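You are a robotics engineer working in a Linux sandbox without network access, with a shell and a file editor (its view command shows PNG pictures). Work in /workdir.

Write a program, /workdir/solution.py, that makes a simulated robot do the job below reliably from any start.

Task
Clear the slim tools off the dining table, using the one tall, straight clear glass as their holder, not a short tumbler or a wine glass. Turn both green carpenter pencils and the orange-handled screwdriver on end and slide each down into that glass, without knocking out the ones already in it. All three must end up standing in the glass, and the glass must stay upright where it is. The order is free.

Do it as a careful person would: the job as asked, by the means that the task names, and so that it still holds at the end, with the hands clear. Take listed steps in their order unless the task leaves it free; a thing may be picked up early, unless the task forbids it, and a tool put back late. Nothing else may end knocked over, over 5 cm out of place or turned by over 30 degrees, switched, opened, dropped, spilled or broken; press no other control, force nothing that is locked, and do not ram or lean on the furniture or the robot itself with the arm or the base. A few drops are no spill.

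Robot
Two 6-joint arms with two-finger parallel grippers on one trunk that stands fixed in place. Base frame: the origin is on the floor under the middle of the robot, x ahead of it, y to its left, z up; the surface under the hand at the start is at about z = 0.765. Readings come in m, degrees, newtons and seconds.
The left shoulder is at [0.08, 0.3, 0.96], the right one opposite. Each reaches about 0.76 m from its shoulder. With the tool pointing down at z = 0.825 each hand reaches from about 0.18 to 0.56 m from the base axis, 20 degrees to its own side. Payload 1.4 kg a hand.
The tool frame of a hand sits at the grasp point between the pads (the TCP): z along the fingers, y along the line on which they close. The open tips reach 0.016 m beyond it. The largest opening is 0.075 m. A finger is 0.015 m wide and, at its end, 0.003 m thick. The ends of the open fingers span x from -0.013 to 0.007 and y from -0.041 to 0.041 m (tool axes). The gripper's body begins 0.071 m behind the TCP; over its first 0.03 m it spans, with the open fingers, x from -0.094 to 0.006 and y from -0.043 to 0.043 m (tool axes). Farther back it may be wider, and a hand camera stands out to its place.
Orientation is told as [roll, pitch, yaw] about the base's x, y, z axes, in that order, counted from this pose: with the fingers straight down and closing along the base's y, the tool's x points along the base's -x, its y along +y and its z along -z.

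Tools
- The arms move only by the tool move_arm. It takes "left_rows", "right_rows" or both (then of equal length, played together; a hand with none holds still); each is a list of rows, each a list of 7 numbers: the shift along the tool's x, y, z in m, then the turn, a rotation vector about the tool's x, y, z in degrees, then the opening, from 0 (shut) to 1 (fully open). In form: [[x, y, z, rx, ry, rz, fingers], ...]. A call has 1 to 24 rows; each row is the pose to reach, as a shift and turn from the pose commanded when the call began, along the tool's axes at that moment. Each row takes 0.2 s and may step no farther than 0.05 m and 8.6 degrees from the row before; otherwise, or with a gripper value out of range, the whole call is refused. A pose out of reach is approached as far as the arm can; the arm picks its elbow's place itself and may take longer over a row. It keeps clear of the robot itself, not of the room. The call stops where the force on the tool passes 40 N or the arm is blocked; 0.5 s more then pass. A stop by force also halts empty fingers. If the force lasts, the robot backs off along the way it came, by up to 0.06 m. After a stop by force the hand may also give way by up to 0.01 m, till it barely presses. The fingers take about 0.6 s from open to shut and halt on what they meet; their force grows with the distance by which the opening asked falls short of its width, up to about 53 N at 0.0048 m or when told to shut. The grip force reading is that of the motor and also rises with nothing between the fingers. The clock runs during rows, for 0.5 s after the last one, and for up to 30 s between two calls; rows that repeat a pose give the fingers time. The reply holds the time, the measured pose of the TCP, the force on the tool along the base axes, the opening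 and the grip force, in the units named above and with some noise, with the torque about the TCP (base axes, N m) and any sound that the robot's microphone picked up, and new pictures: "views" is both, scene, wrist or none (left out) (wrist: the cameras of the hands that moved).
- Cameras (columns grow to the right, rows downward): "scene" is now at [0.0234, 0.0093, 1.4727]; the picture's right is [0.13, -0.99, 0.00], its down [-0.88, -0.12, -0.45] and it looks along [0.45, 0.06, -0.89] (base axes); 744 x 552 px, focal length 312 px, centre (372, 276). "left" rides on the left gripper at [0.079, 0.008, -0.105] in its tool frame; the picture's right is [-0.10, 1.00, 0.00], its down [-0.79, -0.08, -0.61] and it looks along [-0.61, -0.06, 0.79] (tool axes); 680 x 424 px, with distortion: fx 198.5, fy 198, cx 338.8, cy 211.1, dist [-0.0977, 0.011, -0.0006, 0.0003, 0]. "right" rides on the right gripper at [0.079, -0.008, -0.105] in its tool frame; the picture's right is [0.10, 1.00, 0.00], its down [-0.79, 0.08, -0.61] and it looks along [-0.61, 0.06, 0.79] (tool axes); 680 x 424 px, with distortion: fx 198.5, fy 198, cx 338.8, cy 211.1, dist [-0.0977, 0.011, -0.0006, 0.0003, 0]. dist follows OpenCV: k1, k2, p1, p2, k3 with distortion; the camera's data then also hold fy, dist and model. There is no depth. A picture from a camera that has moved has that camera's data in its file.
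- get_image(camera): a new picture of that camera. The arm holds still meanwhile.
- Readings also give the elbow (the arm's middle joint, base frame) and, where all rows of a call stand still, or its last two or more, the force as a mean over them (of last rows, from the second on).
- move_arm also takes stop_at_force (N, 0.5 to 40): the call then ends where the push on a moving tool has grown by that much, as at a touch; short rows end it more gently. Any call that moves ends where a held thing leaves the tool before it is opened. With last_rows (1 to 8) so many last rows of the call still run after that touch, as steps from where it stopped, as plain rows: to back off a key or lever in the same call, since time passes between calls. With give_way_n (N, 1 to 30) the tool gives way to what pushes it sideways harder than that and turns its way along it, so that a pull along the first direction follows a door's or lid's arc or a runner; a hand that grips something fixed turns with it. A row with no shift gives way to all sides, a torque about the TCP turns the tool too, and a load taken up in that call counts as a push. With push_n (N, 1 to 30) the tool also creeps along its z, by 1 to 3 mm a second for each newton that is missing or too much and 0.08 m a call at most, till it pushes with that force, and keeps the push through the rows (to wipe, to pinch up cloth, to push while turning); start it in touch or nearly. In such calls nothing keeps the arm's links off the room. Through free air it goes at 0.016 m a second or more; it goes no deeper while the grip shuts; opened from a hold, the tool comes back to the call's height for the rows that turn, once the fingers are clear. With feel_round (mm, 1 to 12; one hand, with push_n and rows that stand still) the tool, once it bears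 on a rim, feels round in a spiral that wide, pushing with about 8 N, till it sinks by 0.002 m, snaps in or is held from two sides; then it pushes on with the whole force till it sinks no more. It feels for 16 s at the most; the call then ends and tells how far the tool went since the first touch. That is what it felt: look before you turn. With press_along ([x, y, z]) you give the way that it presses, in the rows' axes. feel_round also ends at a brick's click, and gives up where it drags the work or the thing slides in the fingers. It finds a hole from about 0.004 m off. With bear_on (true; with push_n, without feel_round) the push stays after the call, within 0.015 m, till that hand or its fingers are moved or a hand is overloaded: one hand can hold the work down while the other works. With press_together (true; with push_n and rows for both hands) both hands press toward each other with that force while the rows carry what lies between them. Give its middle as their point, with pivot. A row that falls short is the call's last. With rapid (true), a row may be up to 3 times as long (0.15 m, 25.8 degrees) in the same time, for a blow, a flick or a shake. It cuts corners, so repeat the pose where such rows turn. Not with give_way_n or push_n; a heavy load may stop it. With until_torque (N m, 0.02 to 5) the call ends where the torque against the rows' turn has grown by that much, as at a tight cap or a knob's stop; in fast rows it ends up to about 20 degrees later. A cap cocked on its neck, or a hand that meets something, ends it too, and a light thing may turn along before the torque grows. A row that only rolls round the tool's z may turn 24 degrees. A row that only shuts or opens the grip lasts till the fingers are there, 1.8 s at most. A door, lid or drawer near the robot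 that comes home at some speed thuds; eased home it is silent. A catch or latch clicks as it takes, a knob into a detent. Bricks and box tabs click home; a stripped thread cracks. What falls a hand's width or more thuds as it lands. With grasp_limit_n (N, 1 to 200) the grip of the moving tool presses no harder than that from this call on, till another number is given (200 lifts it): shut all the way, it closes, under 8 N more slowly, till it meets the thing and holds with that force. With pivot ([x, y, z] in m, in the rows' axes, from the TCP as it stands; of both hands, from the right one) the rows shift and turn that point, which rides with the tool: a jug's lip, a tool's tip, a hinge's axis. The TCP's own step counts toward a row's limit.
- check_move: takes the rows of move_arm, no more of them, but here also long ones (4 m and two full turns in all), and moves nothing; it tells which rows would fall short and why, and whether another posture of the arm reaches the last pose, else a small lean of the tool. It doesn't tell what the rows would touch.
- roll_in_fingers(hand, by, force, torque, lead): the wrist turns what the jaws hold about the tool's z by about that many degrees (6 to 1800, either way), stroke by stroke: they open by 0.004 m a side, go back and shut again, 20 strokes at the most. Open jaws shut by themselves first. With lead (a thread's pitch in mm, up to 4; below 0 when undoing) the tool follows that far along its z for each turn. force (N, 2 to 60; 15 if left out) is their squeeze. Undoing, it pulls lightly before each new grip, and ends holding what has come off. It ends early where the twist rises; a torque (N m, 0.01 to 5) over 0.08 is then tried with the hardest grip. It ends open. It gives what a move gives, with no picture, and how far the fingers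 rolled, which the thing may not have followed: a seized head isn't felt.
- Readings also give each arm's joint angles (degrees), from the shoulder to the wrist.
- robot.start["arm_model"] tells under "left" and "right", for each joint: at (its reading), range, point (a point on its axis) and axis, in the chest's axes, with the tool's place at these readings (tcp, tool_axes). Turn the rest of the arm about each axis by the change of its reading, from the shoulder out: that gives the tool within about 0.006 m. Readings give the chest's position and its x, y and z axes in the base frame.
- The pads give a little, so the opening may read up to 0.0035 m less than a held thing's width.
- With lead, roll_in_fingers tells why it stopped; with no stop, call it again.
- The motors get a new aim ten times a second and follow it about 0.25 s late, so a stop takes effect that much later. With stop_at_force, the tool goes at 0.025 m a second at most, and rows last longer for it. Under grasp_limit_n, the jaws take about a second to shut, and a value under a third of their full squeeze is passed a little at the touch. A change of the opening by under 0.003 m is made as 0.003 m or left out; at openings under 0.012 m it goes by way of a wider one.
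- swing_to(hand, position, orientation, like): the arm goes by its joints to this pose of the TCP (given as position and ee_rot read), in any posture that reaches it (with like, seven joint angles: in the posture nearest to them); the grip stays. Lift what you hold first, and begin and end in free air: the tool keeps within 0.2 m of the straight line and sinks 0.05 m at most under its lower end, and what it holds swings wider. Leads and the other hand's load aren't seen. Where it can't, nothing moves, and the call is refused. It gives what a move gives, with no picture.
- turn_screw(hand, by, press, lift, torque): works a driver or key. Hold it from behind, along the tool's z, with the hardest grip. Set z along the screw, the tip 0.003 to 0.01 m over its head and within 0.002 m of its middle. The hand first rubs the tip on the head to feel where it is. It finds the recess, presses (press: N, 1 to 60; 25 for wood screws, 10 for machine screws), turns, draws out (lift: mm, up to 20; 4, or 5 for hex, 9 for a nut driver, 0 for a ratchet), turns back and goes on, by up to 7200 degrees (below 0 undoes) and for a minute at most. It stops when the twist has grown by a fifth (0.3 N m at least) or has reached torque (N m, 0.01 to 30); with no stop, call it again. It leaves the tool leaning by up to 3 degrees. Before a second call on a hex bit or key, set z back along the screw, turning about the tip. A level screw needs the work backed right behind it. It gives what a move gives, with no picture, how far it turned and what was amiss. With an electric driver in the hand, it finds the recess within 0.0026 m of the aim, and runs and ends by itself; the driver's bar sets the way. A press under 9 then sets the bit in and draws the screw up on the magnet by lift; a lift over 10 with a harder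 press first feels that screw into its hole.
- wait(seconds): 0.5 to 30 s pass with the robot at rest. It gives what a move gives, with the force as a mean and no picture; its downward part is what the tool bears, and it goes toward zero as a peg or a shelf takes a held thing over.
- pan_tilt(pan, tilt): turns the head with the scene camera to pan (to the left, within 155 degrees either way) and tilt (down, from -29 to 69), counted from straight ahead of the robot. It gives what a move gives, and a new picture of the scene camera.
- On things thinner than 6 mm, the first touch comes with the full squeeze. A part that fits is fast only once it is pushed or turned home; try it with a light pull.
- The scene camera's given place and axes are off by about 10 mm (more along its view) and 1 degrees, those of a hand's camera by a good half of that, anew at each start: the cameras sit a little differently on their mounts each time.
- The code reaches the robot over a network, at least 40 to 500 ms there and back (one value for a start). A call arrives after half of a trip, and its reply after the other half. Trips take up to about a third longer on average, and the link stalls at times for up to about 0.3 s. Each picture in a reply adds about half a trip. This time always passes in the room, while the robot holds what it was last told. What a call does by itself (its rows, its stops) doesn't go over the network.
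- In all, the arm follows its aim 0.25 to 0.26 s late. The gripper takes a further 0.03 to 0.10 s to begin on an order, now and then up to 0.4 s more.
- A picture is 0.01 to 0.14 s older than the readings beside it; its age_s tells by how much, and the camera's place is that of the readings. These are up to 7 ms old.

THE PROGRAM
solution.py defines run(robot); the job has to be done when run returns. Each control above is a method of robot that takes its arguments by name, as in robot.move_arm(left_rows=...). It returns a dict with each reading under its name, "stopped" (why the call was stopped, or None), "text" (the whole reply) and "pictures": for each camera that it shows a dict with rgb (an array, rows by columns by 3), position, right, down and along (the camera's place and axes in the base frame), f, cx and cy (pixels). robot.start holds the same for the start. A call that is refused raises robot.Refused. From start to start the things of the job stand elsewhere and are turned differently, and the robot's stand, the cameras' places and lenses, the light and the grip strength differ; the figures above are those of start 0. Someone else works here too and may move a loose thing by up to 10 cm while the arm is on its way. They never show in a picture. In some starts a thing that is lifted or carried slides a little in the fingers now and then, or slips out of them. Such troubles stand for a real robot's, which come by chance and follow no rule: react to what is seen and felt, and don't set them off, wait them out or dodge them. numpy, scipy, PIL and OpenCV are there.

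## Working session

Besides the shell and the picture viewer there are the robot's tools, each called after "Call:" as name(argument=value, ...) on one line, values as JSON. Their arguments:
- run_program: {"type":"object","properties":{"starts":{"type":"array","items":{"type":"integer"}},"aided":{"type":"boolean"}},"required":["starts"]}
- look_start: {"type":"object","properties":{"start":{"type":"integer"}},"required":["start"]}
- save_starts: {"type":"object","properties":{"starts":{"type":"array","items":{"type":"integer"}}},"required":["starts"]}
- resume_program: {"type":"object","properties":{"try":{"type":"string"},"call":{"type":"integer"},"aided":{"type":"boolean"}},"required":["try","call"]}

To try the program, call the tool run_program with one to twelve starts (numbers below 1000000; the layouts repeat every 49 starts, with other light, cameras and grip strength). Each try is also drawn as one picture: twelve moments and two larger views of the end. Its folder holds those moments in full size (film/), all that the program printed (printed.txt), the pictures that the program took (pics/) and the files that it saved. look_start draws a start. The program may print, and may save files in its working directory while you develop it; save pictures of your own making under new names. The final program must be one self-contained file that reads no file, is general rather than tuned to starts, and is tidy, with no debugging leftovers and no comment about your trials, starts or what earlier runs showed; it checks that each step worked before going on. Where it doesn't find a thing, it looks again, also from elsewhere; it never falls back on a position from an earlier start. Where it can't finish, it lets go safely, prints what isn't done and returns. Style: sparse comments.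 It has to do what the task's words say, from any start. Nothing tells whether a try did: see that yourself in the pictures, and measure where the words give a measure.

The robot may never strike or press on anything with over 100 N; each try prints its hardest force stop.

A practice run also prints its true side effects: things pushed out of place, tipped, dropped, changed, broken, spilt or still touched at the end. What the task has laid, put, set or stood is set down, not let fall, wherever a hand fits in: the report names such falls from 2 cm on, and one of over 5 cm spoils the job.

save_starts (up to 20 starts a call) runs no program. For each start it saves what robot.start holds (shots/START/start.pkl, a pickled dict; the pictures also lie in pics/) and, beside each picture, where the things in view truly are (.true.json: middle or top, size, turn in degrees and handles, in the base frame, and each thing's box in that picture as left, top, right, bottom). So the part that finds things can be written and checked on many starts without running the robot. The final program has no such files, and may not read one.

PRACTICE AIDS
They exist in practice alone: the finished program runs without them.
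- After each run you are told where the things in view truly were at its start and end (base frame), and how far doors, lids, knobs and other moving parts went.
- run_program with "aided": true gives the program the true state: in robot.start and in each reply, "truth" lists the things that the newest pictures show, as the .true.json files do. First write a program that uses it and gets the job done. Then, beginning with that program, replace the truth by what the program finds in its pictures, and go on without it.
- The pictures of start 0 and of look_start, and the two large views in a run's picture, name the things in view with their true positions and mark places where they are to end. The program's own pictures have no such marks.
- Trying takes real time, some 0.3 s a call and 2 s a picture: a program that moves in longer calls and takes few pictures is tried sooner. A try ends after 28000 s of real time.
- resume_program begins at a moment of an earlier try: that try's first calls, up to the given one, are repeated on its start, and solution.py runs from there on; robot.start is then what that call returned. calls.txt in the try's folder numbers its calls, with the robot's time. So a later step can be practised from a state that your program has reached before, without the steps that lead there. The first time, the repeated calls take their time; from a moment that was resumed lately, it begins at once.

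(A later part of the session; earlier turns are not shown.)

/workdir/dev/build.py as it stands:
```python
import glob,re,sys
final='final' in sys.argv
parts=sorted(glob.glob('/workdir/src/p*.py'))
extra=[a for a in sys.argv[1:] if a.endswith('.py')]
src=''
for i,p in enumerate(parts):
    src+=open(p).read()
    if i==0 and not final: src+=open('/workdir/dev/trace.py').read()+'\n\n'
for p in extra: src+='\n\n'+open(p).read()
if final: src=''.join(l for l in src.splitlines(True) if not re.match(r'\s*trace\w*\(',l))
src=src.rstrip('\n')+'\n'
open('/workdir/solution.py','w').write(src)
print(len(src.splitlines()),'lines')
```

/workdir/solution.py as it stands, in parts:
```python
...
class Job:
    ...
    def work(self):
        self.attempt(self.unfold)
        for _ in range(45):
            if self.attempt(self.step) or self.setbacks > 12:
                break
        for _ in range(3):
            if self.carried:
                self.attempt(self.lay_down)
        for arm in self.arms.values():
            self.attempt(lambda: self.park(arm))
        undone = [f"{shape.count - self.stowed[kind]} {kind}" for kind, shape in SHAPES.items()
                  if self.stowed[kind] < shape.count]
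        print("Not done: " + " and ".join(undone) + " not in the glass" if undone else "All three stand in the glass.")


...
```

View /workdir/runs/044_start971377/film.png

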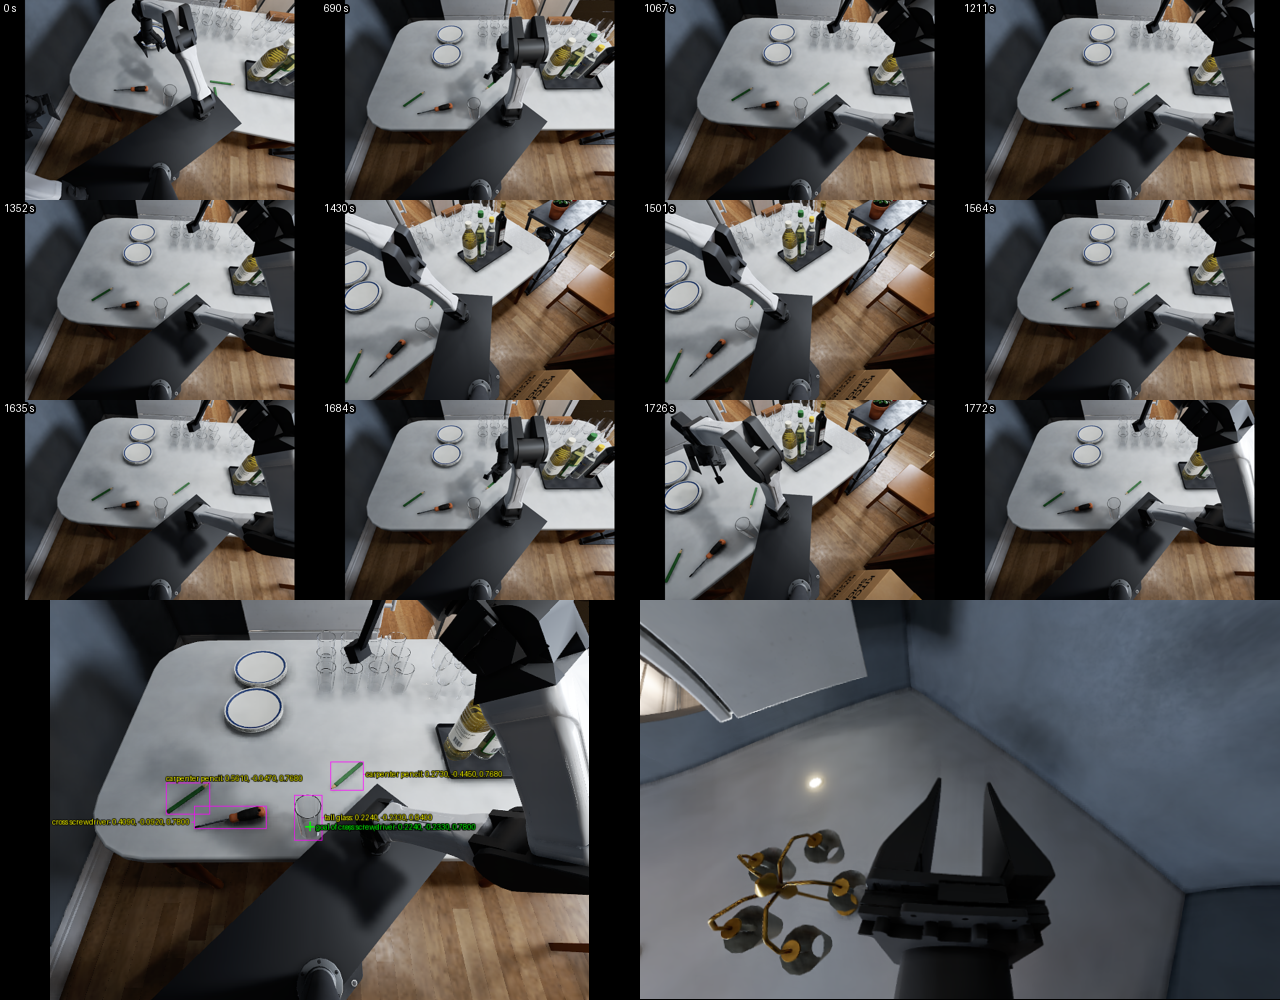

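```bash
cd /workdir; sed -n 300,412p src/p7*.py; ls runs/044_start971377/pics | head -50
```

```text
    def look_for_handle(self):
        """To the head, a screwdriver that fell behind the glass may seem to stand in it."""
        self.stowed["screwdriver"] = 1
        view = self.look_down(None, vector(*self.belief["glass"], self.room.glass_top), 0.22)
        if not shows_handle(view, self.room.glass):
            self.stowed["screwdriver"], self.room.glass_top = 0, RIM

    def search(self, kind):
        """Looks over the table with the hand cameras for a tool that the head does not see."""
        for x, y in ((0.2, -0.52), (0.2, 0.52), (0.4, -0.3), (0.4, 0.3), (0.3, 0), (0.6, 0), (0.55, -0.5), (0.55, 0.5)):
            target = vector(x, y, TABLE)
            if self.room.lookup(self.room.inland, target) > -0.1:
                try:
                    self.notice(self.look_down(None, target, 0.36))
                except Trouble:
                    continue
                if self.lying(kind):
                    break
        self.map_room()

    def lying(self, kind):
        return [tool for tool in self.tools if tool.kind == kind]

    # Moving

    def park(self, arm):
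        if np.abs(arm.q - PARKED).max() > 0.1:
            arm.follow(self.room.route(arm.hand, arm.q, PARKED, max(arm.width, arm.opening)))

    def travel(self, arm, goal, opening=None, load=()):
        for other in self.arms.values():
            if other is not arm:
                self.park(other)
        if opening is not None:
            arm.opening = opening
        arm.follow(self.room.route(arm.hand, arm.q, goal, max(arm.width, arm.opening), load))
        self.belief.loosen(arm.hand + " offset", 0.003)

    def pose(self, arm):
        return self.belief.tool_pose(arm.hand, arm.q)

    def glide(self, arm, place, axes=None, pace=0.7, in_air=True):
        """Moves the hand in a straight line; returns by how much it missed the place."""
        start, start_axes = self.pose(arm)
        swing = Rotation.from_matrix(start_axes.T @ (start_axes if axes is None else axes)).as_rotvec()
        share = np.linspace(0, 1, 9)[1:, None]
        path, slack = self.belief.solve(arm.hand, start + share * (place - start),
                                        start_axes @ Rotation.from_rotvec(share * swing).as_matrix())
        if slack.min() < -0.05:
            raise Trouble(f"the {arm.hand} hand cannot reach there")
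        arm.follow(path, pace, in_air)
        return self.pose(arm)[0] - place

    def withdraw(self, arm, shift):
        """Moves away by shift, or rises by the shoulder where that is out of reach."""
        place, axes = self.pose(arm)
        if self.belief.solve(arm.hand, place + shift, axes)[1] > 0.01:
            self.glide(arm, place + shift)
        else:
            reach = max(np.linalg.norm((place - mount(arm.hand))[:2]), 0.2)
            arm.follow([arm.q - np.eye(6)[1] * shift[2] / reach], 0.7)

    def touch_table(self, arm, place, axes):
        """Lowers the hand in small steps till it no longer follows."""
        before = np.inf
        for depth in np.arange(0, 0.025, 0.003):
            lag = self.glide(arm, place - depth * UP, axes, 0.15, in_air=False)[2]
            trace("   touch", depth, lag * 1000)
            if lag > max(0.003, before + 0.0018):
                return
            before = lag
        raise Trouble("the table was not felt")

    # Handling

    def hold(self, state=None):
        return Hold(self.carried.kind, (state or self.belief)["hold"])

    def held_point(self, along, state):
        place, axes = self.belief.tool_pose(self.carried.arm.hand, self.carried.arm.q, state)
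        return place + apply(axes, self.hold(state).point(along))

    def foot(self):
        place, axes = self.pose(self.carried.arm)
        return place + axes @ self.hold().foot()[0]

    def check_grip(self):
        if self.carried.arm.width < EMPTY:
            raise Trouble(f"the {self.carried.kind} is not in the fingers")

    def see_tool(self, tool, arm):
        seen = (tool.name in self.notice(self.picture(arm.hand))
                or tool.name in self.notice(self.head_picture(tool.marks(self.belief)[0])))
        tool.missed = not seen
        return seen

    def approach(self, tool):
        """Brings a hand over the tool, looking on the way, and returns the plan that holds there."""
        plan = NO_PLAN
        for _ in range(8):
            plan = self.planner.plan(tool, *tool.line(self.belief), plan)
            trace("PLAN", tool.name, plan)
            if not np.isfinite(plan.cost):
                raise Trouble(f"no grip on the {tool.kind} is within reach")
            arm = self.arms[plan.hand]
            if plan.hand not in self.calibrated:
                self.calibrate(plan.hand, tool.marks(self.belief)[0])
                continue
            goal = self.belief.solve(arm.hand, *grip_pose(tool.kind, plan.grip, *tool.line(self.belief), HOVER))[0]
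            if self.pose(arm)[0][2] > RIM + 0.1:
                path = self.room.route(arm.hand, arm.q, goal, WIDEST)
                high = np.nonzero(forward(arm.hand, path)[0][:, 2] > RIM + 0.09)[0]
000_left.json
000_left.png
000_right.json
000_right.png
000_scene.json
000_scene.png
006_scene.json
006_scene.png
007_scene.json
007_scene.png
008_scene.json
008_scene.png
010_scene.json
010_scene.png
017_right.json
017_right.png
021_right.json
021_right.png
027_right.json
027_right.png
030_scene.json
030_scene.png
032_right.json
032_right.png
036_right.json
036_right.png
040_right.json
040_right.png
041_scene.json
041_scene.png
046_scene.json
046_scene.png
047_scene.json
047_scene.png
048_scene.json
048_scene.png
050_scene.json
050_scene.png
054_scene.json
054_scene.png
056_right.json
056_right.png
060_right.json
060_right.png
063_right.json
063_right.png
073_scene.json
073_scene.png
074_right.json
074_right.png
```

```bash
cd /workdir; cat src/p4*.py
```

```text
# Obstacles and paths

def hidden(view, points, margin=0.01):
    """Which points the robot itself covers or shades in this picture."""
    reach = np.linalg.norm(points - view.eye, axis=-1)
    rays = (points - view.eye) / reach[..., None]
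    covered = np.zeros(reach.shape, bool)
    for hand in SIDE:
        if hand != view.camera:
            centres, radii = balls(hand, view.q[hand], view.width[hand])
            for centre, radius in zip([*centres, mount(hand)], [*radii, 0.06]):
                along = rays @ (centre - view.eye)
                miss = dot(centre - view.eye, centre - view.eye) - along ** 2
                covered |= (miss < (radius + margin) ** 2) & (along > 0) & (along < reach)
    for height in (TABLE + 0.01, PLATE_LOW[2], PLATE_HIGH[2]):
        share = (height - view.eye[2]) / np.minimum(rays[..., 2], -1e-6)
        over = view.eye[:2] + share[..., None] * rays[..., :2]
        on_plate = np.all((over > PLATE_LOW[:2] - margin) & (over < PLATE_HIGH[:2] + margin), -1)
        covered |= on_plate & (share > 0) & (share < reach)
    return covered


def behind_glass(view, points, glass, top=RIM):
    """Which points show within the outline of the glass."""
    axis = glass + np.linspace(TABLE, top, 12)[:, None] * UP - view.eye
    rays = unit(points - view.eye)[..., None, :]
    return np.linalg.norm(np.cross(rays, axis), axis=-1).min(-1) < GLASS_RADIUS + 0.008


def on_rim(view, points, glass):
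    """Which points show on the rim of the glass."""
    rays = points - view.eye
    over = view.eye + rays * (RIM - view.eye[2]) / np.minimum(rays[..., 2:], -1e-6)
    return np.abs(np.linalg.norm((over - glass)[..., :2], axis=-1) - RIM_RADIUS) < 0.004


def crowding(gap, wanted, least):
    """Cost of having less room than wanted; endless under least."""
    return np.where(gap < least, np.inf, np.square(np.clip((wanted - gap) / (wanted - least), 0, None)))


class Room:
    """The table's outline and what stands on it, as upright prisms and lying rods."""

    CELL, CORNER = 0.005, np.array([-0.4, -1.1])

    def __init__(self, belief):
        self.belief = belief
        xs, ys = (self.CORNER[i] + self.CELL * np.arange(n) for i, n in enumerate((320, 440)))
        self.cells = vector(xs[:, None], ys[None], TABLE)
        plate = np.all((self.cells > PLATE_LOW - UP) & (self.cells < PLATE_HIGH), -1)
        self.fixed = [(self.distances(plate), PLATE_HIGH[2]), (self.distances(self.disc((-0.02, 0), 0.06)), 1.6),
                      (self.distances(self.disc(mount("left"), 0.045) | self.disc(mount("right"), 0.045)), 0.99)]
        self.prisms, self.inland, self.free = [], None, None
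        self.glass, self.glass_top, self.rods = None, RIM, {}

    def disc(self, centre, radius):
        return np.linalg.norm(self.cells[..., :2] - np.asarray(centre)[:2], axis=-1) < radius

    def distances(self, mask):
        return ndimage.distance_transform_edt(~mask) * self.CELL if mask.any() else np.ones(mask.shape)

    def lookup(self, field, points):
        index = (points[..., :2] - self.CORNER) / self.CELL
        return ndimage.map_coordinates(field, index.reshape(-1, 2).T, order=1, mode="nearest").reshape(index.shape[:-1])

    def morph(self, mask, operation, size):
        kernel = cv2.getStructuringElement(cv2.MORPH_ELLIPSE, (int(size / self.CELL) | 1,) * 2)
        return cv2.morphologyEx(mask.astype(np.uint8), operation, kernel) > 0

    def larger(self, mask, area):
        labels = ndimage.label(mask, np.ones((3, 3)))[0]
        return mask & (np.bincount(labels.ravel())[labels] * self.CELL ** 2 > area)

    def hulls(self, mask):
        outlines = cv2.findContours(mask.astype(np.uint8), cv2.RETR_EXTERNAL, cv2.CHAIN_APPROX_SIMPLE)[0]
        filled = np.zeros(mask.shape, np.uint8)
        for outline in outlines:
            cv2.fillConvexPoly(filled, cv2.convexHull(outline), 1)
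        return filled > 0

    def scan(self, views):
        """Finds the table as the hull of the largest bright plain area, and what covers it."""
        seen, white, floor = np.zeros((3,) + self.cells.shape[:2])
        for view in views:
            shown = view.shows(self.cells) & ~hidden(view, self.cells, 0.02)
            seen += shown
            white += shown * view.sample(view.white, self.cells)
            floor += shown & (view.sample(view.orange, self.cells) > 0.1)
        self.seen, self.covered = seen > 0, white + floor < 0.5 * seen
        labels, count = ndimage.label(self.morph(white > 0.5 * seen, cv2.MORPH_OPEN, 0.04))
        if not count:
            raise Trouble("the table is not in sight")
        table = self.hulls(labels == np.bincount(labels[labels > 0]).argmax())
        self.inland = self.distances(~table) - self.distances(table)

    def furnish(self, view, tools, rims):
        """Broad dark areas count as bottles, other marks as plates; tools and the glass are left out."""
        covered = self.covered.copy()
        spots = self.cells[covered]
        own = np.zeros(len(spots), bool)
        if self.glass is not None:
            own |= behind_glass(view, spots, self.glass, self.glass_top)
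        for a, b in tools:
            own |= to_segment(spots, a, b) < 0.045
        covered[covered] = ~own
        solid = self.morph(self.morph(covered, cv2.MORPH_CLOSE, 0.02), cv2.MORPH_OPEN, 0.025)
        seeds = self.morph(solid, cv2.MORPH_OPEN, 0.065) & (self.inland > 0.035)
        tall = self.morph(ndimage.binary_dilation(seeds, iterations=60, mask=solid), cv2.MORPH_CLOSE, 0.12)
        tall, low = self.hulls(self.larger(tall, 0.012)), self.larger(covered & (self.inland > 0.035), 0.0005)
        tall |= (self.distances(tall) < 0.06) & ~self.seen
        glasses = np.any([self.disc(rim, 0.04) for rim in rims] + [np.zeros_like(low)], 0)
        self.prisms = [(self.distances(tall), TABLE + 0.32), (self.distances(glasses), TABLE + 0.18),
                       (self.distances(low), TABLE + 0.04)]
        self.free = np.minimum(self.inland, self.distances(tall | low | glasses | ~self.seen))

    def from_things(self, points, skip=()):
        z = points[..., 2]
        gaps = [np.hypot(self.lookup(field, points), np.maximum(z - top, 0)) for field, top in self.fixed + self.prisms]
        if self.glass is not None and "glass" not in skip:
            outside = np.linalg.norm(points[..., :2] - self.glass[:2], axis=-1) - GLASS_RADIUS
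            gaps.append(np.hypot(np.maximum(outside, 0), np.maximum(z - self.glass_top, 0)))
        gaps += [to_segment(points, a, b) - radius for name, (a, b, radius) in self.rods.items() if name not in skip]
        return np.min(gaps, 0)

    def gaps(self, hand, q, width, load=(), skip=()):
        """Room around each ball of the arm: to the things and the parked other arm, and to the table."""
        centres, radii = balls(hand, self.belief.true_joints(hand, q), width, load)
        other = chain("left" if hand == "right" else "right", PARKED)
        parked = [to_segment(centres, other[i][0], other[j][0]) - 0.09 for i, j in ((0, 1), (1, 2), (2, 5))]
        return np.min([self.from_things(centres, skip), *parked], 0) - radii, centres[..., 2] - TABLE - radii

    def route(self, hand, start, goal, width, load=()):
        """A smooth joint path that keeps its distance, found by bending a Bezier curve at random."""
        t = np.linspace(0, 1, 40)[:, None]
        basis = np.array([1, 4, 6, 4, 1]) * t ** np.arange(5) * (1 - t) ** np.arange(4, -1, -1)
        random = np.random.default_rng(0)
        best = np.linspace(start, goal, 5)
        for scale in (0.7, 0.7, 0.5, 0.5, 0.35, 0.25, 0.2, 0.15, 0.1, 0.1):
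            knots = np.tile(best, (50, 1, 1))
            knots[1:, 1:4] += scale * random.random((49, 1, 1)) * (random.normal(size=(49, 3, 6)) * 0.6
                                                                    + random.normal(size=(49, 1, 6)))
            knots[1:8, 1:4, 1] = best[1:4, 1] - scale * np.linspace(0.2, 1.5, 7)[:, None]
            knots[:, 1:4] = np.clip(knots[:, 1:4], LOWEST + 0.06, HIGHEST - 0.06)
            paths = basis @ knots
            things, table = self.gaps(hand, paths, width, load)
            gap = np.minimum(things.min(-1), table.min(-1) + 0.01)
            places = forward(hand, paths)[0]
            steps = np.linalg.norm(np.diff(paths, axis=1), axis=-1)
            steps += 3 * np.linalg.norm(np.diff(places, axis=1), axis=-1)
            toll = 1 + 12 * np.square(np.clip(1 - gap / 0.07, 0, None)) + 200 * np.clip(1 - gap / 0.02, 0, None)
            # The force reading is unreliable when the elbow is nearly straight.
            toll += 8 * np.clip(-0.7 - paths[..., 2], 0, None)
            if len(load):
                toll += 30 * np.clip(0.08 - self.lookup(self.inland, places), 0, 0.1) + 3 * (places[..., 2] - TABLE)
            choice = np.argmin(dot(steps, toll[:, 1:] + toll[:, :-1]))
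            best, path, gap = knots[choice], paths[choice], gap[choice]
        trace("   route", hand, "gap", gap.min(), "ends", gap[0], gap[-1])
        if gap.min() < min(0.01, gap[0] - 0.004, gap[-1] - 0.004):
            raise Trouble(f"no free path for the {hand} arm")
        return path
```

```bash
cd /workdir; python3 dev/build.py && sed -i 's/for _ in range(45):/for _ in range(5):/' solution.py && grep -n "range(5)" solution.py
```

```text
1836 lines
765:        basis = np.array([1, 4, 6, 4, 1]) * t ** np.arange(5) * (1 - t) ** np.arange(4, -1, -1)
1821:        for _ in range(5):
```

Call:
run_program(starts=[971377])

```text
start 971377: the program ran to its end; ended at 275 s after 103 calls; force stops 0; side effects: none; picture: runs/045_start971377/film.png
truly, at the start (base frame, m): carpenter pencil middle [0.094, -0.48, 0.768], turned 147.0 degrees; tall glass middle [0.224, -0.233, 0.84], turned 108.0 degrees; carpenter pencil middle [0.151, -0.575, 0.768], turned -132.0 degrees; cross screwdriver middle [0.409, -0.092, 0.78], turned 58.0 degrees; blue-rimmed plate middle [0.697, -0.414, 0.786], turned 44.0 degrees; blue-rimmed plate middle [0.696, -0.413, 0.78], turned 46.0 degrees; blue-rimmed plate middle [0.697, -0.413, 0.773], turned 46.0 degrees; tumbler middle [0.602, -0.687, 0.813], turned 46.0 degrees
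truly, at the end (base frame, m): carpenter pencil middle [0.647, -0.051, 0.768], turned 89.0 degrees; tall glass middle [0.224, -0.233, 0.84], turned 108.0 degrees; carpenter pencil middle [0.561, -0.089, 0.768], turned -89.0 degrees; cross screwdriver middle [0.409, -0.092, 0.78], turned 58.0 degrees
Setback: the pencil is no longer where it was
Not done: 2 pencil and 1 screwdriver not in the glass
```

```bash
cd /workdir; cp dev/final_044.py solution.py; cut -c1-260 runs/045_start971377/log.txt | head -150; ls runs/045_start971377
```

```text
[  2    5.4]    move l [0.299 0.298 1.386] lag [ 2.2 -0.1 -5. ] q [ -0. -40.   0.  25.   0.  -0.] w 0.0749 F [0.0, -1.2, -5.6]  
[  3    8.6]    move r [ 0.477 -0.302  1.151] lag [ 0.9 -0.5 -3.1] q [ -0.   6. -22.  58.   0.   0.] w 0.0749 F [6.7, 0.2, 7.0]  
[  4   11.9]    move r [ 0.3   -0.299  1.385] lag [-0.3 -1.  -0.4] q [ -0. -40.  -0.  26.   1.   0.] w 0.0749 F [-1.7, 1.4, -1.3]  
[  8   21.7]    move r [ 0.62  -0.297  1.371] lag [-3.5  1.8  1.7] q [  1.  25. -55.  19.  -1.  -0.] w 0.0749 F [0.7, -0.2, 1.3]  
[ 10   27.3]    move r [ 0.301 -0.3    1.387] lag [-0.6  0.2  3.6] q [ -0. -40.  -0.  25.   0.   0.] w 0.0749 F [0.1, 0.9, 2.3]  
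[ 10   27.3]    lying pencil [(array([ 0.157, -0.565]), np.True_, 1.6), (array([ 0.135, -0.502]), np.False_, 0.7)] []
[ 10   27.3]    PLACED pencil 1 [ 0.1571 -0.5649  0.7685]
[ 10   27.3]    PLACED pencil 2 [ 0.1348 -0.5023  0.7685]
[ 10   27.3]    lying screwdriver [(array([ 0.377, -0.131]), np.True_, 2.0)] []
[ 10   27.3]    PLACED screwdriver 3 [ 0.3774 -0.1314  0.7805]
[ 10   27.3]   look scene {'pencil 1', 'screwdriver 3', 'pencil 2'} | pencil 1: at [ 0.154 -0.566] | pencil 2: at [ 0.098 -0.471] | screwdriver 3: at [ 0.409 -0.086]
[ 10   27.3]    lying pencil [(array([ 0.164, -0.564]), np.True_, 1.3), (array([ 0.137, -0.498]), np.False_, 0.8)] [(0.2, 0, 0), (555.9, 0, 1), (716.6, 1, 0), (4.2, 1, 1)]
[ 10   27.3]    lying screwdriver [(array([ 0.378, -0.135]), np.True_, 2.0)] [(1.8, 0, 0)]
[ 10   27.3]   look scene {'pencil 1', 'screwdriver 3', 'pencil 2'} | pencil 1: at [ 0.151 -0.573] | pencil 2: at [ 0.095 -0.478] | screwdriver 3: at [ 0.405 -0.091]
[ 10   27.3]    lying pencil [] []
[ 10   27.3]    lying screwdriver [(array([ 0.379, -0.135]), np.True_, 2.0)] [(1.6, 0, 0)]
[ 10   27.3]   look scene {'screwdriver 3'} | pencil 1: at [ 0.152 -0.575] | pencil 2: at [ 0.096 -0.479] | screwdriver 3: at [ 0.406 -0.091]
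[ 10   27.3]    lying pencil [(array([ 0.159, -0.568]), np.True_, 1.4), (array([ 0.129, -0.5  ]), np.False_, 0.6)] [(0.3, 0, 0), (1130.9, 0, 1), (1783.3, 1, 0), (4.2, 1, 1)]
[ 10   27.3]    lying screwdriver [(array([ 0.38 , -0.136]), np.True_, 2.0)] [(1.2, 0, 0)]
[ 10   27.3]   look scene {'pencil 1', 'screwdriver 3', 'pencil 2'} | pencil 1: at [ 0.152 -0.575] | pencil 2: at [ 0.096 -0.479] | screwdriver 3: at [ 0.406 -0.091]
[ 10   27.3]    lying pencil [] []
[ 10   27.3]    lying screwdriver [(array([ 0.382, -0.131]), np.False_, 0.0)] [(5.8, 0, 0)]
[ 10   27.3]   look right {'screwdriver 3'} | pencil 1: at [ 0.147 -0.574] | pencil 2: at [ 0.092 -0.478] | screwdriver 3: at [ 0.405 -0.094]
[ 10   27.3]    lying pencil [] []
[ 10   27.3]    lying screwdriver [] []
[ 10   27.3]    cap left [np.float64(39.0), np.float64(0.6)]
[ 10   27.3]   look left {'screwdriver 3'} | pencil 1: at [ 0.146 -0.575] | pencil 2: at [ 0.09  -0.478] | screwdriver 3: at [ 0.404 -0.095]
[ 10   27.3]    rim scene 0.9205 [ 0. -0.  0.] 0.0
[ 10   27.3]    route right gap 0.021 ends 0.021 0.0376
[ 11   35.1]    move r [ 0.378 -0.206  1.063] lag [1.1 0.7 4.3] q [ 28.  -4.   5.  59. -16. -28.] w 0.0749 F [0.5, -0.4, 1.7]  
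[ 12   39.8]    move r [ 0.209 -0.233  1.004] lag [2.1 2.1 1.4] q [ 67. -24.  37.  85. -26. -68.] w 0.0749 F [1.9, 0.8, 2.2]  
[ 14   42.5]    rim right 0.8243 [ 7.5 -3.8  0. ] 1.8305
[ 14   42.5]    lying pencil [(array([ 0.161, -0.574]), np.True_, 1.2), (array([ 0.137, -0.51 ]), np.False_, 0.8)] [(2.8, 0, 0), (416.3, 0, 1), (1239.7, 1, 0), (5.6, 1, 1)]
[ 14   42.5]    lying screwdriver [(array([ 0.379, -0.138]), np.True_, 2.0)] [(1.4, 0, 0)]
[ 14   42.5]   look right {'pencil 1', 'pencil 2', 'screwdriver 3', 'glass'} | pencil 1: at [ 0.155 -0.578] | pencil 2: at [ 0.098 -0.482] | screwdriver 3: at [ 0.411 -0.091] | glass at [ 0.229 -0.235]
[ 14   42.5] PLAN pencil 2 Plan(cost=np.float64(9.70912136564528), hand='right', grip=Grip(at=0.065, side=1, tilt=20, lean=0, skew=0, cost=0.3333333333333333), target=(array([ 0.56  , -0.111 ,  0.7685]), array([0., 1., 0.])))
[ 14   42.5]    route right gap 0.0375 ends 0.0375 0.0499
[ 15   51.2]    move r [ 0.175 -0.507  0.998] lag [-0.7  3.  -2.6] q [-31.  -1.  24.  81. -30. -71.] w 0.0749 F [2.4, -0.9, 1.0]  
[ 17   53.8]    lying pencil [(array([ 0.157, -0.57 ]), np.True_, 1.4), (array([ 0.102, -0.484]), np.True_, 1.7)] [(2.9, 0, 0), (3102.4, 1, 0), (5.4, 1, 1)]
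[ 17   53.8]    lying screwdriver [] []
[ 17   53.8]    cap right []
[ 17   53.8]   look right {'pencil 1', 'pencil 2'} | pencil 1: at [ 0.154 -0.576] | pencil 2: at [ 0.097 -0.479] | screwdriver 3: at [ 0.409 -0.09 ] | glass at [ 0.227 -0.233]
[ 17   53.8]    route right gap 0.0283 ends 0.0499 0.0283
[ 18   59.0]    move r [ 0.225 -0.357  0.977] lag [ 1.7 -1.5 -0.5] q [-18.   0.  19.  84.  -5.  14.] w 0.0749 F [2.1, -0.9, 1.5]  
[ 19   63.0]    move r [ 0.219 -0.23   1.021] lag [ 1.8 -1.1  0.8] q [ -9. -33.  34.  84.  18. 100.] w 0.0749 F [1.1, -0.9, 2.2]  
[ 21   65.7]    rim right 0.6407 [2.5 5.  0. ] 3.3106
[ 21   65.7]    lying pencil [(array([ 0.188, -0.547]), np.False_, 0.0)] [(5.2, 0, 0), (325.2, 1, 0)]
[ 21   65.7]    lying screwdriver [(array([ 0.384, -0.136]), np.True_, 2.0)] [(1.5, 0, 0)]
[ 21   65.7]   look right {'pencil 1', 'screwdriver 3', 'glass'} | pencil 1: at [ 0.155 -0.577] | pencil 2: at [ 0.098 -0.48 ] | screwdriver 3: at [ 0.41 -0.09] | glass at [ 0.228 -0.232]
[ 21   65.7] PLAN pencil 2 Plan(cost=np.float64(9.869945447652912), hand='right', grip=Grip(at=0.065, side=1, tilt=20, lean=0, skew=0, cost=0.3333333333333333), target=(array([ 0.56  , -0.111 ,  0.7685]), array([0., 1., 0.])))
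[ 21   65.7]    route right gap 0.0283 ends 0.0287 0.0283
[ 21   65.7]    route right gap 0.0287 ends 0.0287 0.04
[ 22   71.6]    move r [ 0.237 -0.255  1.003] lag [-2.6  2.5 -1.1] q [-15. -22.  31.  83.  17.  83.] w 0.0749 F [-1.1, 1.9, -1.3]  
[ 23   71.6]    rim scene 0.9693 [-1.2 -1.3  0. ] 0.6623
[ 23   71.6]    lying pencil [(array([ 0.179, -0.55 ]), np.False_, 0.7)] [(4.3, 0, 0), (1346.1, 1, 0)]
[ 23   71.6]    lying screwdriver [(array([ 0.383, -0.135]), np.True_, 2.0)] [(1.0, 0, 0)]
[ 23   71.6]   look scene {'pencil 1', 'screwdriver 3', 'glass'} | pencil 1: at [ 0.155 -0.577] | pencil 2: at [ 0.098 -0.48 ] | screwdriver 3: at [ 0.41 -0.09] | glass at [ 0.227 -0.232]
[ 25   74.7]    rim right 0.7026 [ 1.3 -0.   0. ] 0.3951
[ 25   74.7]    lying pencil [] []
[ 25   74.7]    lying screwdriver [(array([ 0.383, -0.136]), np.True_, 2.0)] [(1.3, 0, 0)]
[ 25   74.7]   look right {'screwdriver 3', 'glass'} | pencil 1: at [ 0.155 -0.577] | pencil 2: at [ 0.098 -0.48 ] | screwdriver 3: at [ 0.41 -0.09] | glass at [ 0.227 -0.232]
[ 25   74.7] PLAN pencil 2 Plan(cost=np.float64(9.858455529514252), hand='right', grip=Grip(at=0.065, side=1, tilt=20, lean=0, skew=0, cost=0.3333333333333333), target=(array([ 0.56  , -0.111 ,  0.7685]), array([0., 1., 0.])))
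[ 25   74.7]    route right gap 0.0282 ends 0.0405 0.0282
[ 26   82.8]    move r [ 0.102 -0.48   0.843] lag [ 2.4 -2.4  0.5] q [-62.  18.  36.  56. -10. -27.] w 0.035 F [-0.7, 0.0, 0.9]  
[ 28   85.5]    lying pencil [(array([ 0.108, -0.486]), np.True_, 2.0), (array([ 0.19 , -0.541]), np.False_, 0.0)] [(5.4, 0, 1), (2.4, 1, 0), (1126.9, 1, 1)]
[ 28   85.5]    lying screwdriver [] []
[ 28   85.5]    cap right [np.float64(62.6), np.float64(0.3)]
[ 28   85.5]   look right {'pencil 1', 'screwdriver 3', 'pencil 2'} | pencil 1: at [ 0.155 -0.576] | pencil 2: at [ 0.098 -0.479] | screwdriver 3: at [ 0.409 -0.09 ] | glass at [ 0.228 -0.232]
[ 29   87.4]    move r [ 0.102 -0.479  0.803] lag [ 1.2 -1.5  2.7] q [-62.  24.  39.  47. -10. -26.] w 0.035 F [-1.2, -0.5, 1.9]  
[ 31   90.0]    lying pencil [(array([ 0.107, -0.485]), np.True_, 2.0)] [(1.6, 1, 0)]
[ 31   90.0]    lying screwdriver [] []
[ 31   90.0]   look right {'pencil 2'} | pencil 1: at [ 0.155 -0.576] | pencil 2: at [ 0.099 -0.479] | screwdriver 3: at [ 0.409 -0.09 ] | glass at [ 0.228 -0.232]
[ 32   92.3]    move r [ 0.101 -0.479  0.787] lag [ 1.1 -1.3  5.6] q [-62.  27.  40.  43. -10. -27.] w 0.035 F [0.0, 0.6, 5.7]  
[ 32   92.3]    touch 0.0 2.6302
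[ 33   93.5]    move r [ 0.102 -0.479  0.787] lag [ 0.6 -2.2  8.5] q [-62.  27.  40.  43. -10. -27.] w 0.035 F [1.3, -0.7, 7.4]  
[ 33   93.5]    touch 0.003 5.4431
[ 34   95.4]    move r [ 0.101 -0.481  0.787] lag [ 0.  -3.5  8.4] q [-62.  27.  40.  43. -10. -27.] w 0.0118 F [0.3, -0.9, 7.8]  
[ 34   95.4]    hold [62.6  8.5  0.  20.1  0. ] 
[ 35   97.1]    move r [ 0.102 -0.482  0.846] lag [-1.2  2.4 -2.7] q [-62.  17.  36.  56. -10. -27.] w 0.0118 F [0.0, 0.5, -2.4]  
[ 35   97.1]    route right gap 0.023 ends 0.023 0.0479
[ 36  101.4]    move r [ 0.439 -0.331  0.85 ] lag [-0.7 -1.7  2.6] q [-9. 36. -4. 57.  3. 29.] w 0.0118 F [-3.9, 0.9, -0.7]  
[ 37  105.0]    move r [ 0.561 -0.061  0.846] lag [ 1.8 -3.1  2.6] q [ 16.  66. -51.  69.  20. 108.] w 0.0118 F [-5.9, -1.9, -1.1]  
[ 40  109.3]    rim scene 0.929 [-1.2 -0.   0. ] 0.4736
[ 40  109.3]    held scene [False  True] [[4.0, 66.0, 4.0], [4.0, -3.0, 3.0]]
[ 40  109.3]    held scene [False False] [[2.0, -5.0, 2.0], [1.0, -87.0, 1.0]]
[ 40  109.3]    held right [False  True] [[1.0, 68.0, 0.0], [1.0, 1.0, 0.0]]
[ 40  109.3]    held right [ True False] [[-0.0, -0.0, -0.0], [-1.0, -77.0, 0.0]]
[ 40  109.3]     fit line [np.float64(1.7), np.float64(0.1)]
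[ 40  109.3]     fit line [np.float64(0.5), np.float64(0.2)]
[ 40  109.3]     fit marks 0.0
[ 40  109.3]     fit marks 0.1
[ 40  109.3]    hold [60.9  8.4 -0.2 22.1  0.1] 
[ 40  109.3]   look both (True, True) | pencil 1: at [ 0.155 -0.576] | screwdriver 3: at [ 0.409 -0.09 ] | glass at [ 0.228 -0.232]
[ 41  111.4]    move r [ 0.561 -0.061  0.803] lag [4.3 1.2 8.6] q [ 15.  66. -41.  58.  21. 107.] w 0.0118 F [-0.2, 0.0, 1.7]  
[ 42  113.0]    move r [ 0.558 -0.061  0.785] lag [2.6 0.7 7.5] q [ 15.  68. -40.  56.  21. 107.] w 0.0118 F [-0.7, -0.5, 1.9]  
[ 42  113.0]    touch 0.0 -0.5777
[ 43  114.3]    move r [ 0.56  -0.061  0.784] lag [0.4 0.1 6.4] q [ 15.  69. -41.  57.  21. 107.] w 0.0118 F [-4.6, -0.7, 1.2]  
[ 43  114.3]    touch 0.003 1.9516
[ 44  115.8]    move r [ 0.56  -0.061  0.785] lag [ 4.6  1.5 13.6] q [ 15.  68. -40.  56.  22. 107.] w 0.0118 F [3.5, 0.8, 2.9]  
[ 44  115.8]    touch 0.006 5.0866
[ 45  117.3]    move r [ 0.559 -0.06   0.782] lag [ 3.5  1.5 10.6] q [ 15.  69. -41.  56.  22. 107.] w 0.035 F [0.7, -0.3, 2.6]  
[ 46  119.0]    move r [ 0.557 -0.061  0.838] lag [-1.8 -0.9 -8.4] q [ 15.  65. -46.  66.  22. 107.] w 0.035 F [5.7, 1.0, -0.7]  
[ 46  119.0]    route right gap 0.0216 ends 0.0479 0.0216
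[ 47  123.5]    move r [ 0.484 -0.177  1.125] lag [ 0.5  2.7 -3.1] q [  8.   7. -13.  50.  11.  48.] w 0.035 F [3.0, 0.3, 1.6]  
[ 48  127.6]    move r [ 0.3   -0.3    1.385] lag [ 0.   1.3 -0.8] q [  0. -41.   0.  25.  -0.   0.] w 0.035 F [-0.1, 1.6, 1.8]  
[ 52  137.5]    move r [ 0.62  -0.301  1.37 ] lag [-3.1  0.4  1. ] q [ -0.  25. -55.  20.   0.  -0.] w 0.035 F [-5.7, -0.3, -6.2]  
[ 54  143.1]    move r [ 0.299 -0.299  1.389] lag [-1.8  0.7  4.6] q [  0. -40.  -0.  25.  -0.   1.] w 0.035 F [0.4, -0.6, 2.0]  
[ 54  143.1]    rim scene 0.9632 [ 0. -0.  0.] 0.0
[ 54  143.1]    lying pencil [(array([ 0.162, -0.568]), np.True_, 1.7), (array([ 0.559, -0.055]), np.True_, 2.0)] [(1.4, 0, 0)]
[ 54  143.1]    PLACED pencil 4 [ 0.5587 -0.0549  0.7685]
[ 54  143.1]    lying screwdriver [(array([ 0.383, -0.134]), np.True_, 2.0)] [(1.4, 0, 0)]
[ 54  143.1]   look scene {'pencil 1', 'pencil 4', 'screwdriver 3', 'glass'} | pencil 1: at [ 0.155 -0.576] | screwdriver 3: at [ 0.409 -0.09 ] | pencil 4: at [ 0.559 -0.044] | glass at [ 0.227 -0.232]
[ 54  143.1]    rim scene 0.9153 [ 0. -0.  0.] 0.0
[ 54  143.1]    lying pencil [(array([ 0.559, -0.055]), np.True_, 2.0), (array([ 0.163, -0.568]), np.True_, 1.2)] [(0.8, 0, 1), (0.2, 1, 0)]
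[ 54  143.1]    lying screwdriver [(array([ 0.382, -0.134]), np.True_, 2.0)] [(1.8, 0, 0)]
[ 54  143.1]   look scene {'pencil 1', 'pencil 4', 'screwdriver 3', 'glass'} | pencil 1: at [ 0.155 -0.576] | screwdriver 3: at [ 0.409 -0.09 ] | pencil 4: at [ 0.559 -0.045] | glass at [ 0.227 -0.231]
[ 54  143.1]    rim scene 0.9894 [ 0. -0.  0.] 0.0
[ 54  143.1]    lying pencil [(array([ 0.559, -0.055]), np.True_, 2.0)] [(0.1, 1, 0)]
[ 54  143.1]    lying screwdriver [(array([ 0.382, -0.134]), np.True_, 2.0)] [(1.5, 0, 0)]
[ 54  143.1]   look scene {'pencil 4', 'screwdriver 3', 'glass'} | pencil 1: at [ 0.155 -0.576] | screwdriver 3: at [ 0.409 -0.089] | pencil 4: at [ 0.559 -0.044] | glass at [ 0.227 -0.231]
[ 54  143.1]    rim scene 0.9351 [-1.2 -0.   0. ] 0.5073
[ 54  143.1]    lying pencil [(array([ 0.56 , -0.055]), np.True_, 2.0), (array([ 0.162, -0.569]), np.True_, 1.2)] [(0.3, 0, 1), (0.6, 1, 0)]
[ 54  143.1]    lying screwdriver [(array([ 0.383, -0.134]), np.True_, 2.0)] [(1.1, 0, 0)]
[ 54  143.1]   look scene {'pencil 1', 'pencil 4', 'screwdriver 3', 'glass'} | pencil 1: at [ 0.156 -0.576] | screwdriver 3: at [ 0.409 -0.089] | pencil 4: at [ 0.559 -0.044] | glass at [ 0.227 -0.231]
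[ 54  143.1] PLAN pencil 4 Plan(cost=np.float64(4.557213253234667), hand='left', grip=Grip(at=0.113, side=-1, tilt=28, lean=0, skew=0, cost=2), target=None)
[ 54  143.1]    route left gap 0.0211 ends 0.0211 0.0451
[ 55  151.4]    move l [0.497 0.079 1.138] lag [-0.2  1.6  2.4] q [-32.  11. -16.  41.   4.  53.] w 0.0749 F [-4.1, 2.8, -4.2]  
[ 56  155.7]    move l [ 0.522 -0.074  0.993] lag [0.7 0.5 4.9] q [-49.  56. -58.  67.  25. 112.] w 0.0749 F [-2.8, 3.7, 0.0]  
[ 58  158.3]    lying pencil [(array([ 0.552, -0.067]), np.True_, 2.0), (array([ 0.128, -0.606]), np.False_, 0.3)] [(6.4, 0, 1), (3.5, 1, 0)]
[ 58  158.3]    lying screwdriver [] []
[ 58  158.3]    cap left [np.float64(1.5)]
[ 58  158.3]   look left {'pencil 1', 'pencil 4', 'screwdriver 3'} | pencil 1: at [ 0.155 -0.576] | screwdriver 3: at [ 0.409 -0.089] | pencil 4: at [ 0.558 -0.044] | glass at [ 0.227 -0.231]
[ 58  158.3]    route left gap 0.0426 ends 0.0456 0.0426
[ 59  164.7]    move l [ 0.372 -0.089  0.912] lag [ 3.1  0.5 -5. ] q [-45.  48. -37.  62. -22.  17.] w 0.0749 F [4.1, -3.4, 0.7]  
[ 60  169.9]    move l [ 0.245 -0.193  1.027] lag [ 3.1  0.9 -4.7] q [-53.  46. -42.  71. -45. -98.] w 0.0749 F [-0.5, 1.3, -1.5]  
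[ 62  172.6]    rim left 0.6525 [-3.7 -1.3  0. ] 1.0417
[ 62  172.6]    lying pencil [(array([ 0.159, -0.583]), np.True_, 0.9)] [(4.5, 0, 0)]
[ 62  172.6]    lying screwdriver [] []
[ 62  172.6]    cap left [np.float64(384.2)]
[ 62  172.6]   look left {'pencil 1', 'glass'} | pencil 1: at [ 0.156 -0.575] | screwdriver 3: at [ 0.408 -0.088] | pencil 4: at [ 0.558 -0.043] | glass at [ 0.227 -0.23 ]
[ 62  172.6] PLAN pencil 4 Plan(cost=np.float64(4.687430263219577), hand='left', grip=Grip(at=0.113, side=-1, tilt=28, lean=0, skew=0, cost=2), target=None)
[ 62  172.6]    route left gap 0.0427 ends 0.0427 0.0478
[ 63  178.5]    move l [0.556 0.001 0.857] lag [-1.  -1.3  5.3] q [ -20.   65.  -47.   60.  -29. -112.] w 0.035 F [-7.2, 2.8, -0.4]  
[ 65  181.1]    lying pencil [(array([ 0.56 , -0.047]), np.True_, 2.0)] [(8.3, 1, 0)]
[ 65  181.1]    lying screwdriver [] []
[ 65  181.1]    cap left [np.float64(542.9), np.float64(1.2)]
[ 65  181.1]   look left {'pencil 4', 'screwdriver 3'} | pencil 1: at [ 0.157 -0.574] | screwdriver 3: at [ 0.408 -0.088] | pencil 4: at [ 0.558 -0.042] | glass at [ 0.227 -0.23 ]
[ 66  183.0]    move l [0.559 0.004 0.814] lag [ 1.  -2.8  8.9] q [ -19.   68.  -43.   53.  -29. -113.] w 0.035 F [-8.3, 2.1, 1.8]  
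[ 68  185.6]    lying pencil [(array([ 0.642, -0.051]), np.True_, 2.0)] [(2457.4, 1, 0)]
[ 68  185.6]    PLACED pencil 4 [ 0.6422 -0.0511  0.7685]
calls.txt
film
film.png
log.txt
pics
printed.txt
replies.pkl
room_010.png
room_014.png
room_021.png
room_054.png
room_062.png
room_077.png
solution.py
```

```bash
cd /workdir; grep -E "PLAN|SETBACK|PLACED" runs/045_start971377/log.txt | cut -c1-260; tail -30 runs/045_start971377/log.txt | cut -c1-220; cat dev/resume_wrap.py; ls dev
```

```text
[ 10   27.3]    PLACED pencil 1 [ 0.1571 -0.5649  0.7685]
[ 10   27.3]    PLACED pencil 2 [ 0.1348 -0.5023  0.7685]
[ 10   27.3]    PLACED screwdriver 3 [ 0.3774 -0.1314  0.7805]
[ 14   42.5] PLAN pencil 2 Plan(cost=np.float64(9.70912136564528), hand='right', grip=Grip(at=0.065, side=1, tilt=20, lean=0, skew=0, cost=0.3333333333333333), target=(array([ 0.56  , -0.111 ,  0.7685]), array([0., 1., 0.])))
[ 21   65.7] PLAN pencil 2 Plan(cost=np.float64(9.869945447652912), hand='right', grip=Grip(at=0.065, side=1, tilt=20, lean=0, skew=0, cost=0.3333333333333333), target=(array([ 0.56  , -0.111 ,  0.7685]), array([0., 1., 0.])))
[ 25   74.7] PLAN pencil 2 Plan(cost=np.float64(9.858455529514252), hand='right', grip=Grip(at=0.065, side=1, tilt=20, lean=0, skew=0, cost=0.3333333333333333), target=(array([ 0.56  , -0.111 ,  0.7685]), array([0., 1., 0.])))
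[ 54  143.1]    PLACED pencil 4 [ 0.5587 -0.0549  0.7685]
[ 54  143.1] PLAN pencil 4 Plan(cost=np.float64(4.557213253234667), hand='left', grip=Grip(at=0.113, side=-1, tilt=28, lean=0, skew=0, cost=2), target=None)
[ 62  172.6] PLAN pencil 4 Plan(cost=np.float64(4.687430263219577), hand='left', grip=Grip(at=0.113, side=-1, tilt=28, lean=0, skew=0, cost=2), target=None)
[ 68  185.6]    PLACED pencil 4 [ 0.6422 -0.0511  0.7685]
[ 68  185.6] SETBACK the pencil is no longer where it was
[ 77  212.4] PLAN pencil 1 Plan(cost=np.float64(9.061055479885376), hand='right', grip=Grip(at=0.065, side=-1, tilt=0, lean=8, skew=0, cost=1.5), target=(array([ 0.56  , -0.009 ,  0.7685]), array([ 0., -1.,  0.])))
[ 81  224.7] PLAN pencil 1 Plan(cost=np.float64(9.058171749062904), hand='right', grip=Grip(at=0.065, side=-1, tilt=0, lean=8, skew=0, cost=1.5), target=(array([ 0.56  , -0.009 ,  0.7685]), array([ 0., -1.,  0.])))
[ 90  243.7]    move r [ 0.154 -0.566  0.783] lag [-0.3 -0.9  4.7] q [-80.  20.  41.  23.   5.  53.] w 0.0122 F [-1.0, -1.4, 4.9]  
[ 90  243.7]    hold [  65.4   -7.9    0.  -179.9    0. ] 
[ 91  245.6]    move r [ 0.154 -0.566  0.844] lag [-0.1  3.4 -4.1] q [-80.  11.  36.  38.   5.  53.] w 0.0122 F [-0.2, -0.7, -1.5]  
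[ 91  245.6]    route right gap 0.0251 ends 0.0251 0.0446
[ 92  249.5]    move r [ 0.384 -0.337  0.86 ] lag [-1.9 -1.   1.2] q [-15.  20.  20.  53.   2.  82.] w 0.0122 F [-3.7, 0.3, 0.2]  
[ 93  252.8]    move r [ 0.559 -0.082  0.85 ] lag [-1.5  0.1  3.6] q [ 20.  58. -42.  66.  -3. 111.] w 0.0122 F [-7.2, -2.8, -0.9]  
[ 96  257.1]    rim scene 0.9695 [ 0. -0.  0.] 0.0
[ 96  257.1]    held scene [ True False] [[21.0, 9.0, 18.0], [2.0, 62.0, 2.0]]
[ 96  257.1]    held scene [False False] [[4.0, -93.0, 3.0], [6.0, -5.0, 6.0]]
[ 96  257.1]    held right [ True False] [[0.0, -1.0, 0.0], [-0.0, 63.0, -0.0]]
[ 96  257.1]    held right [ True  True] [[37.0, 16.0, 8.0], [37.0, 66.0, 8.0]]
[ 96  257.1]    held right [False  True] [[1.0, -80.0, 0.0], [0.0, -5.0, 0.0]]
[ 96  257.1]     fit line [np.float64(8.1), np.float64(1.3)]
[ 96  257.1]     fit line [np.float64(1.3), np.float64(434.6), np.float64(0.6)]
[ 96  257.1]     fit marks 0.0
[ 96  257.1]     fit marks 0.7
[ 96  257.1]    hold [  70.7   -7.3    0.  -170.2   -0.2] 
[ 96  257.1]   look both (True, True) | screwdriver 3: at [ 0.408 -0.088] | pencil 4: at [ 0.645 -0.042] | glass at [ 0.227 -0.23 ]
[ 97  259.6]    move r [ 0.562 -0.09   0.803] lag [2.  2.3 7.1] q [ 16.  58. -28.  50.   7. 107.] w 0.0122 F [0.8, 0.6, 1.8]  
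[ 98  261.2]    move r [ 0.56  -0.089  0.789] lag [2.3 2.1 8.2] q [ 16.  59. -26.  47.   7. 108.] w 0.0122 F [1.3, 0.6, 2.2]  
[ 98  261.2]    touch 0.0 1.2274
[ 99  262.5]    move r [ 0.561 -0.09   0.787] lag [2.7 2.6 9.8] q [ 16.  59. -26.  46.   7. 107.] w 0.0118 F [3.6, 2.1, 3.2]  
[ 99  262.5]    touch 0.003 2.3149
[100  263.8]    move r [ 0.561 -0.089  0.787] lag [ 0.9  2.4 10.5] q [ 16.  59. -26.  46.   7. 107.] w 0.0118 F [-2.4, -0.2, 3.3]  
[100  263.8]    touch 0.006 5.0095
[101  265.3]    move r [ 0.56  -0.09   0.785] lag [-0.   1.3  8.5] q [ 16.  59. -26.  46.   7. 107.] w 0.035 F [-3.6, 0.3, 1.9]  
[102  266.9]    move r [ 0.56  -0.091  0.842] lag [-2.5  0.7 -8.8] q [ 16.  55. -31.  56.   7. 107.] w 0.035 F [0.7, 1.4, -1.2]  
[102  266.9]    route right gap 0.0215 ends 0.044 0.0215
[103  271.3]    move r [ 0.514 -0.196  1.14 ] lag [ 1.5  2.  -4. ] q [  7.   8. -14.  43.   4.  48.] w 0.035 F [3.2, 0.5, 2.5]  
[104  275.0]    move r [ 0.298 -0.301  1.387] lag [-0.9  1.2  0.1] q [  0. -41.   0.  25.  -0.   0.] w 0.035 F [0.3, 1.2, 2.4]  
class Proxy:
    def __init__(self, robot):
        self.robot = robot
        start = dict(robot.start)
        for hand in SIDE:
            robot.swing_to(hand=hand, position=start[hand + "_position"], orientation=start[hand + "_ee_rot"], like=start[hand + "_joint angles"])
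        pictures = {}
        for camera in ("scene", "left", "right"):
            pictures.update(robot.get_image(camera=camera)["pictures"])
        start = dict(robot.wait(seconds=1))
        start["pictures"] = pictures
        self.start = start

    def __getattr__(self, name):
        return getattr(self.robot, name)


def run(robot):
    job = Job(Proxy(robot))
    job.first_views = []
    job.survey()
    job.tools = []
    job.stowed["pencil"] = 2
    job.look_into_glass(2)
    job.room.glass_top = GLASS_FLOOR + SHAPES["screwdriver"].length
    job.unfold = lambda: None
    old = job.look_for_handle
    def spy():
        old()
        print("look_for_handle ->", job.stowed, job.room.glass_top)
    job.look_for_handle = spy
    job.work()
a.png
b.png
bad.py
build.py
cache
common.py
crops.py
ed.py
exp1.py
exp1_body.py
exp2.py
exp3.py
exp4.py
exp5.py
final_029.py
final_033.py
final_037.py
final_040.py
final_044.py
final_next.py
fit1.py
intoglass.py
k0.py
kin.py
lg.sh
list.py
nudge.py
obs.pkl
rec.py
relerr.py
replay.py
resume_wrap.py
shadow.py
sheet.py
slips.py
sumup.py
t1.py
t10.py
t11.py
t12.py
t13.py
t14.py
t15.py
t16.py
t17.py
t18.py
t19.py
t2.py
t20.py
t21.py
t22.py
t3.py
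t4.py
t5.py
t6.py
t7.py
t8.py
t9.py
tops.py
trace.py
tt.py
vis.py
x16.py
x17.py
x18.py
x19.py
x20.py
x21.py
x30.py
x31.py
x32.py
x33.py
y1.py
y2.py
y3.py
y4.py
y5.py
y6.py
y7.py
zoom.py
```

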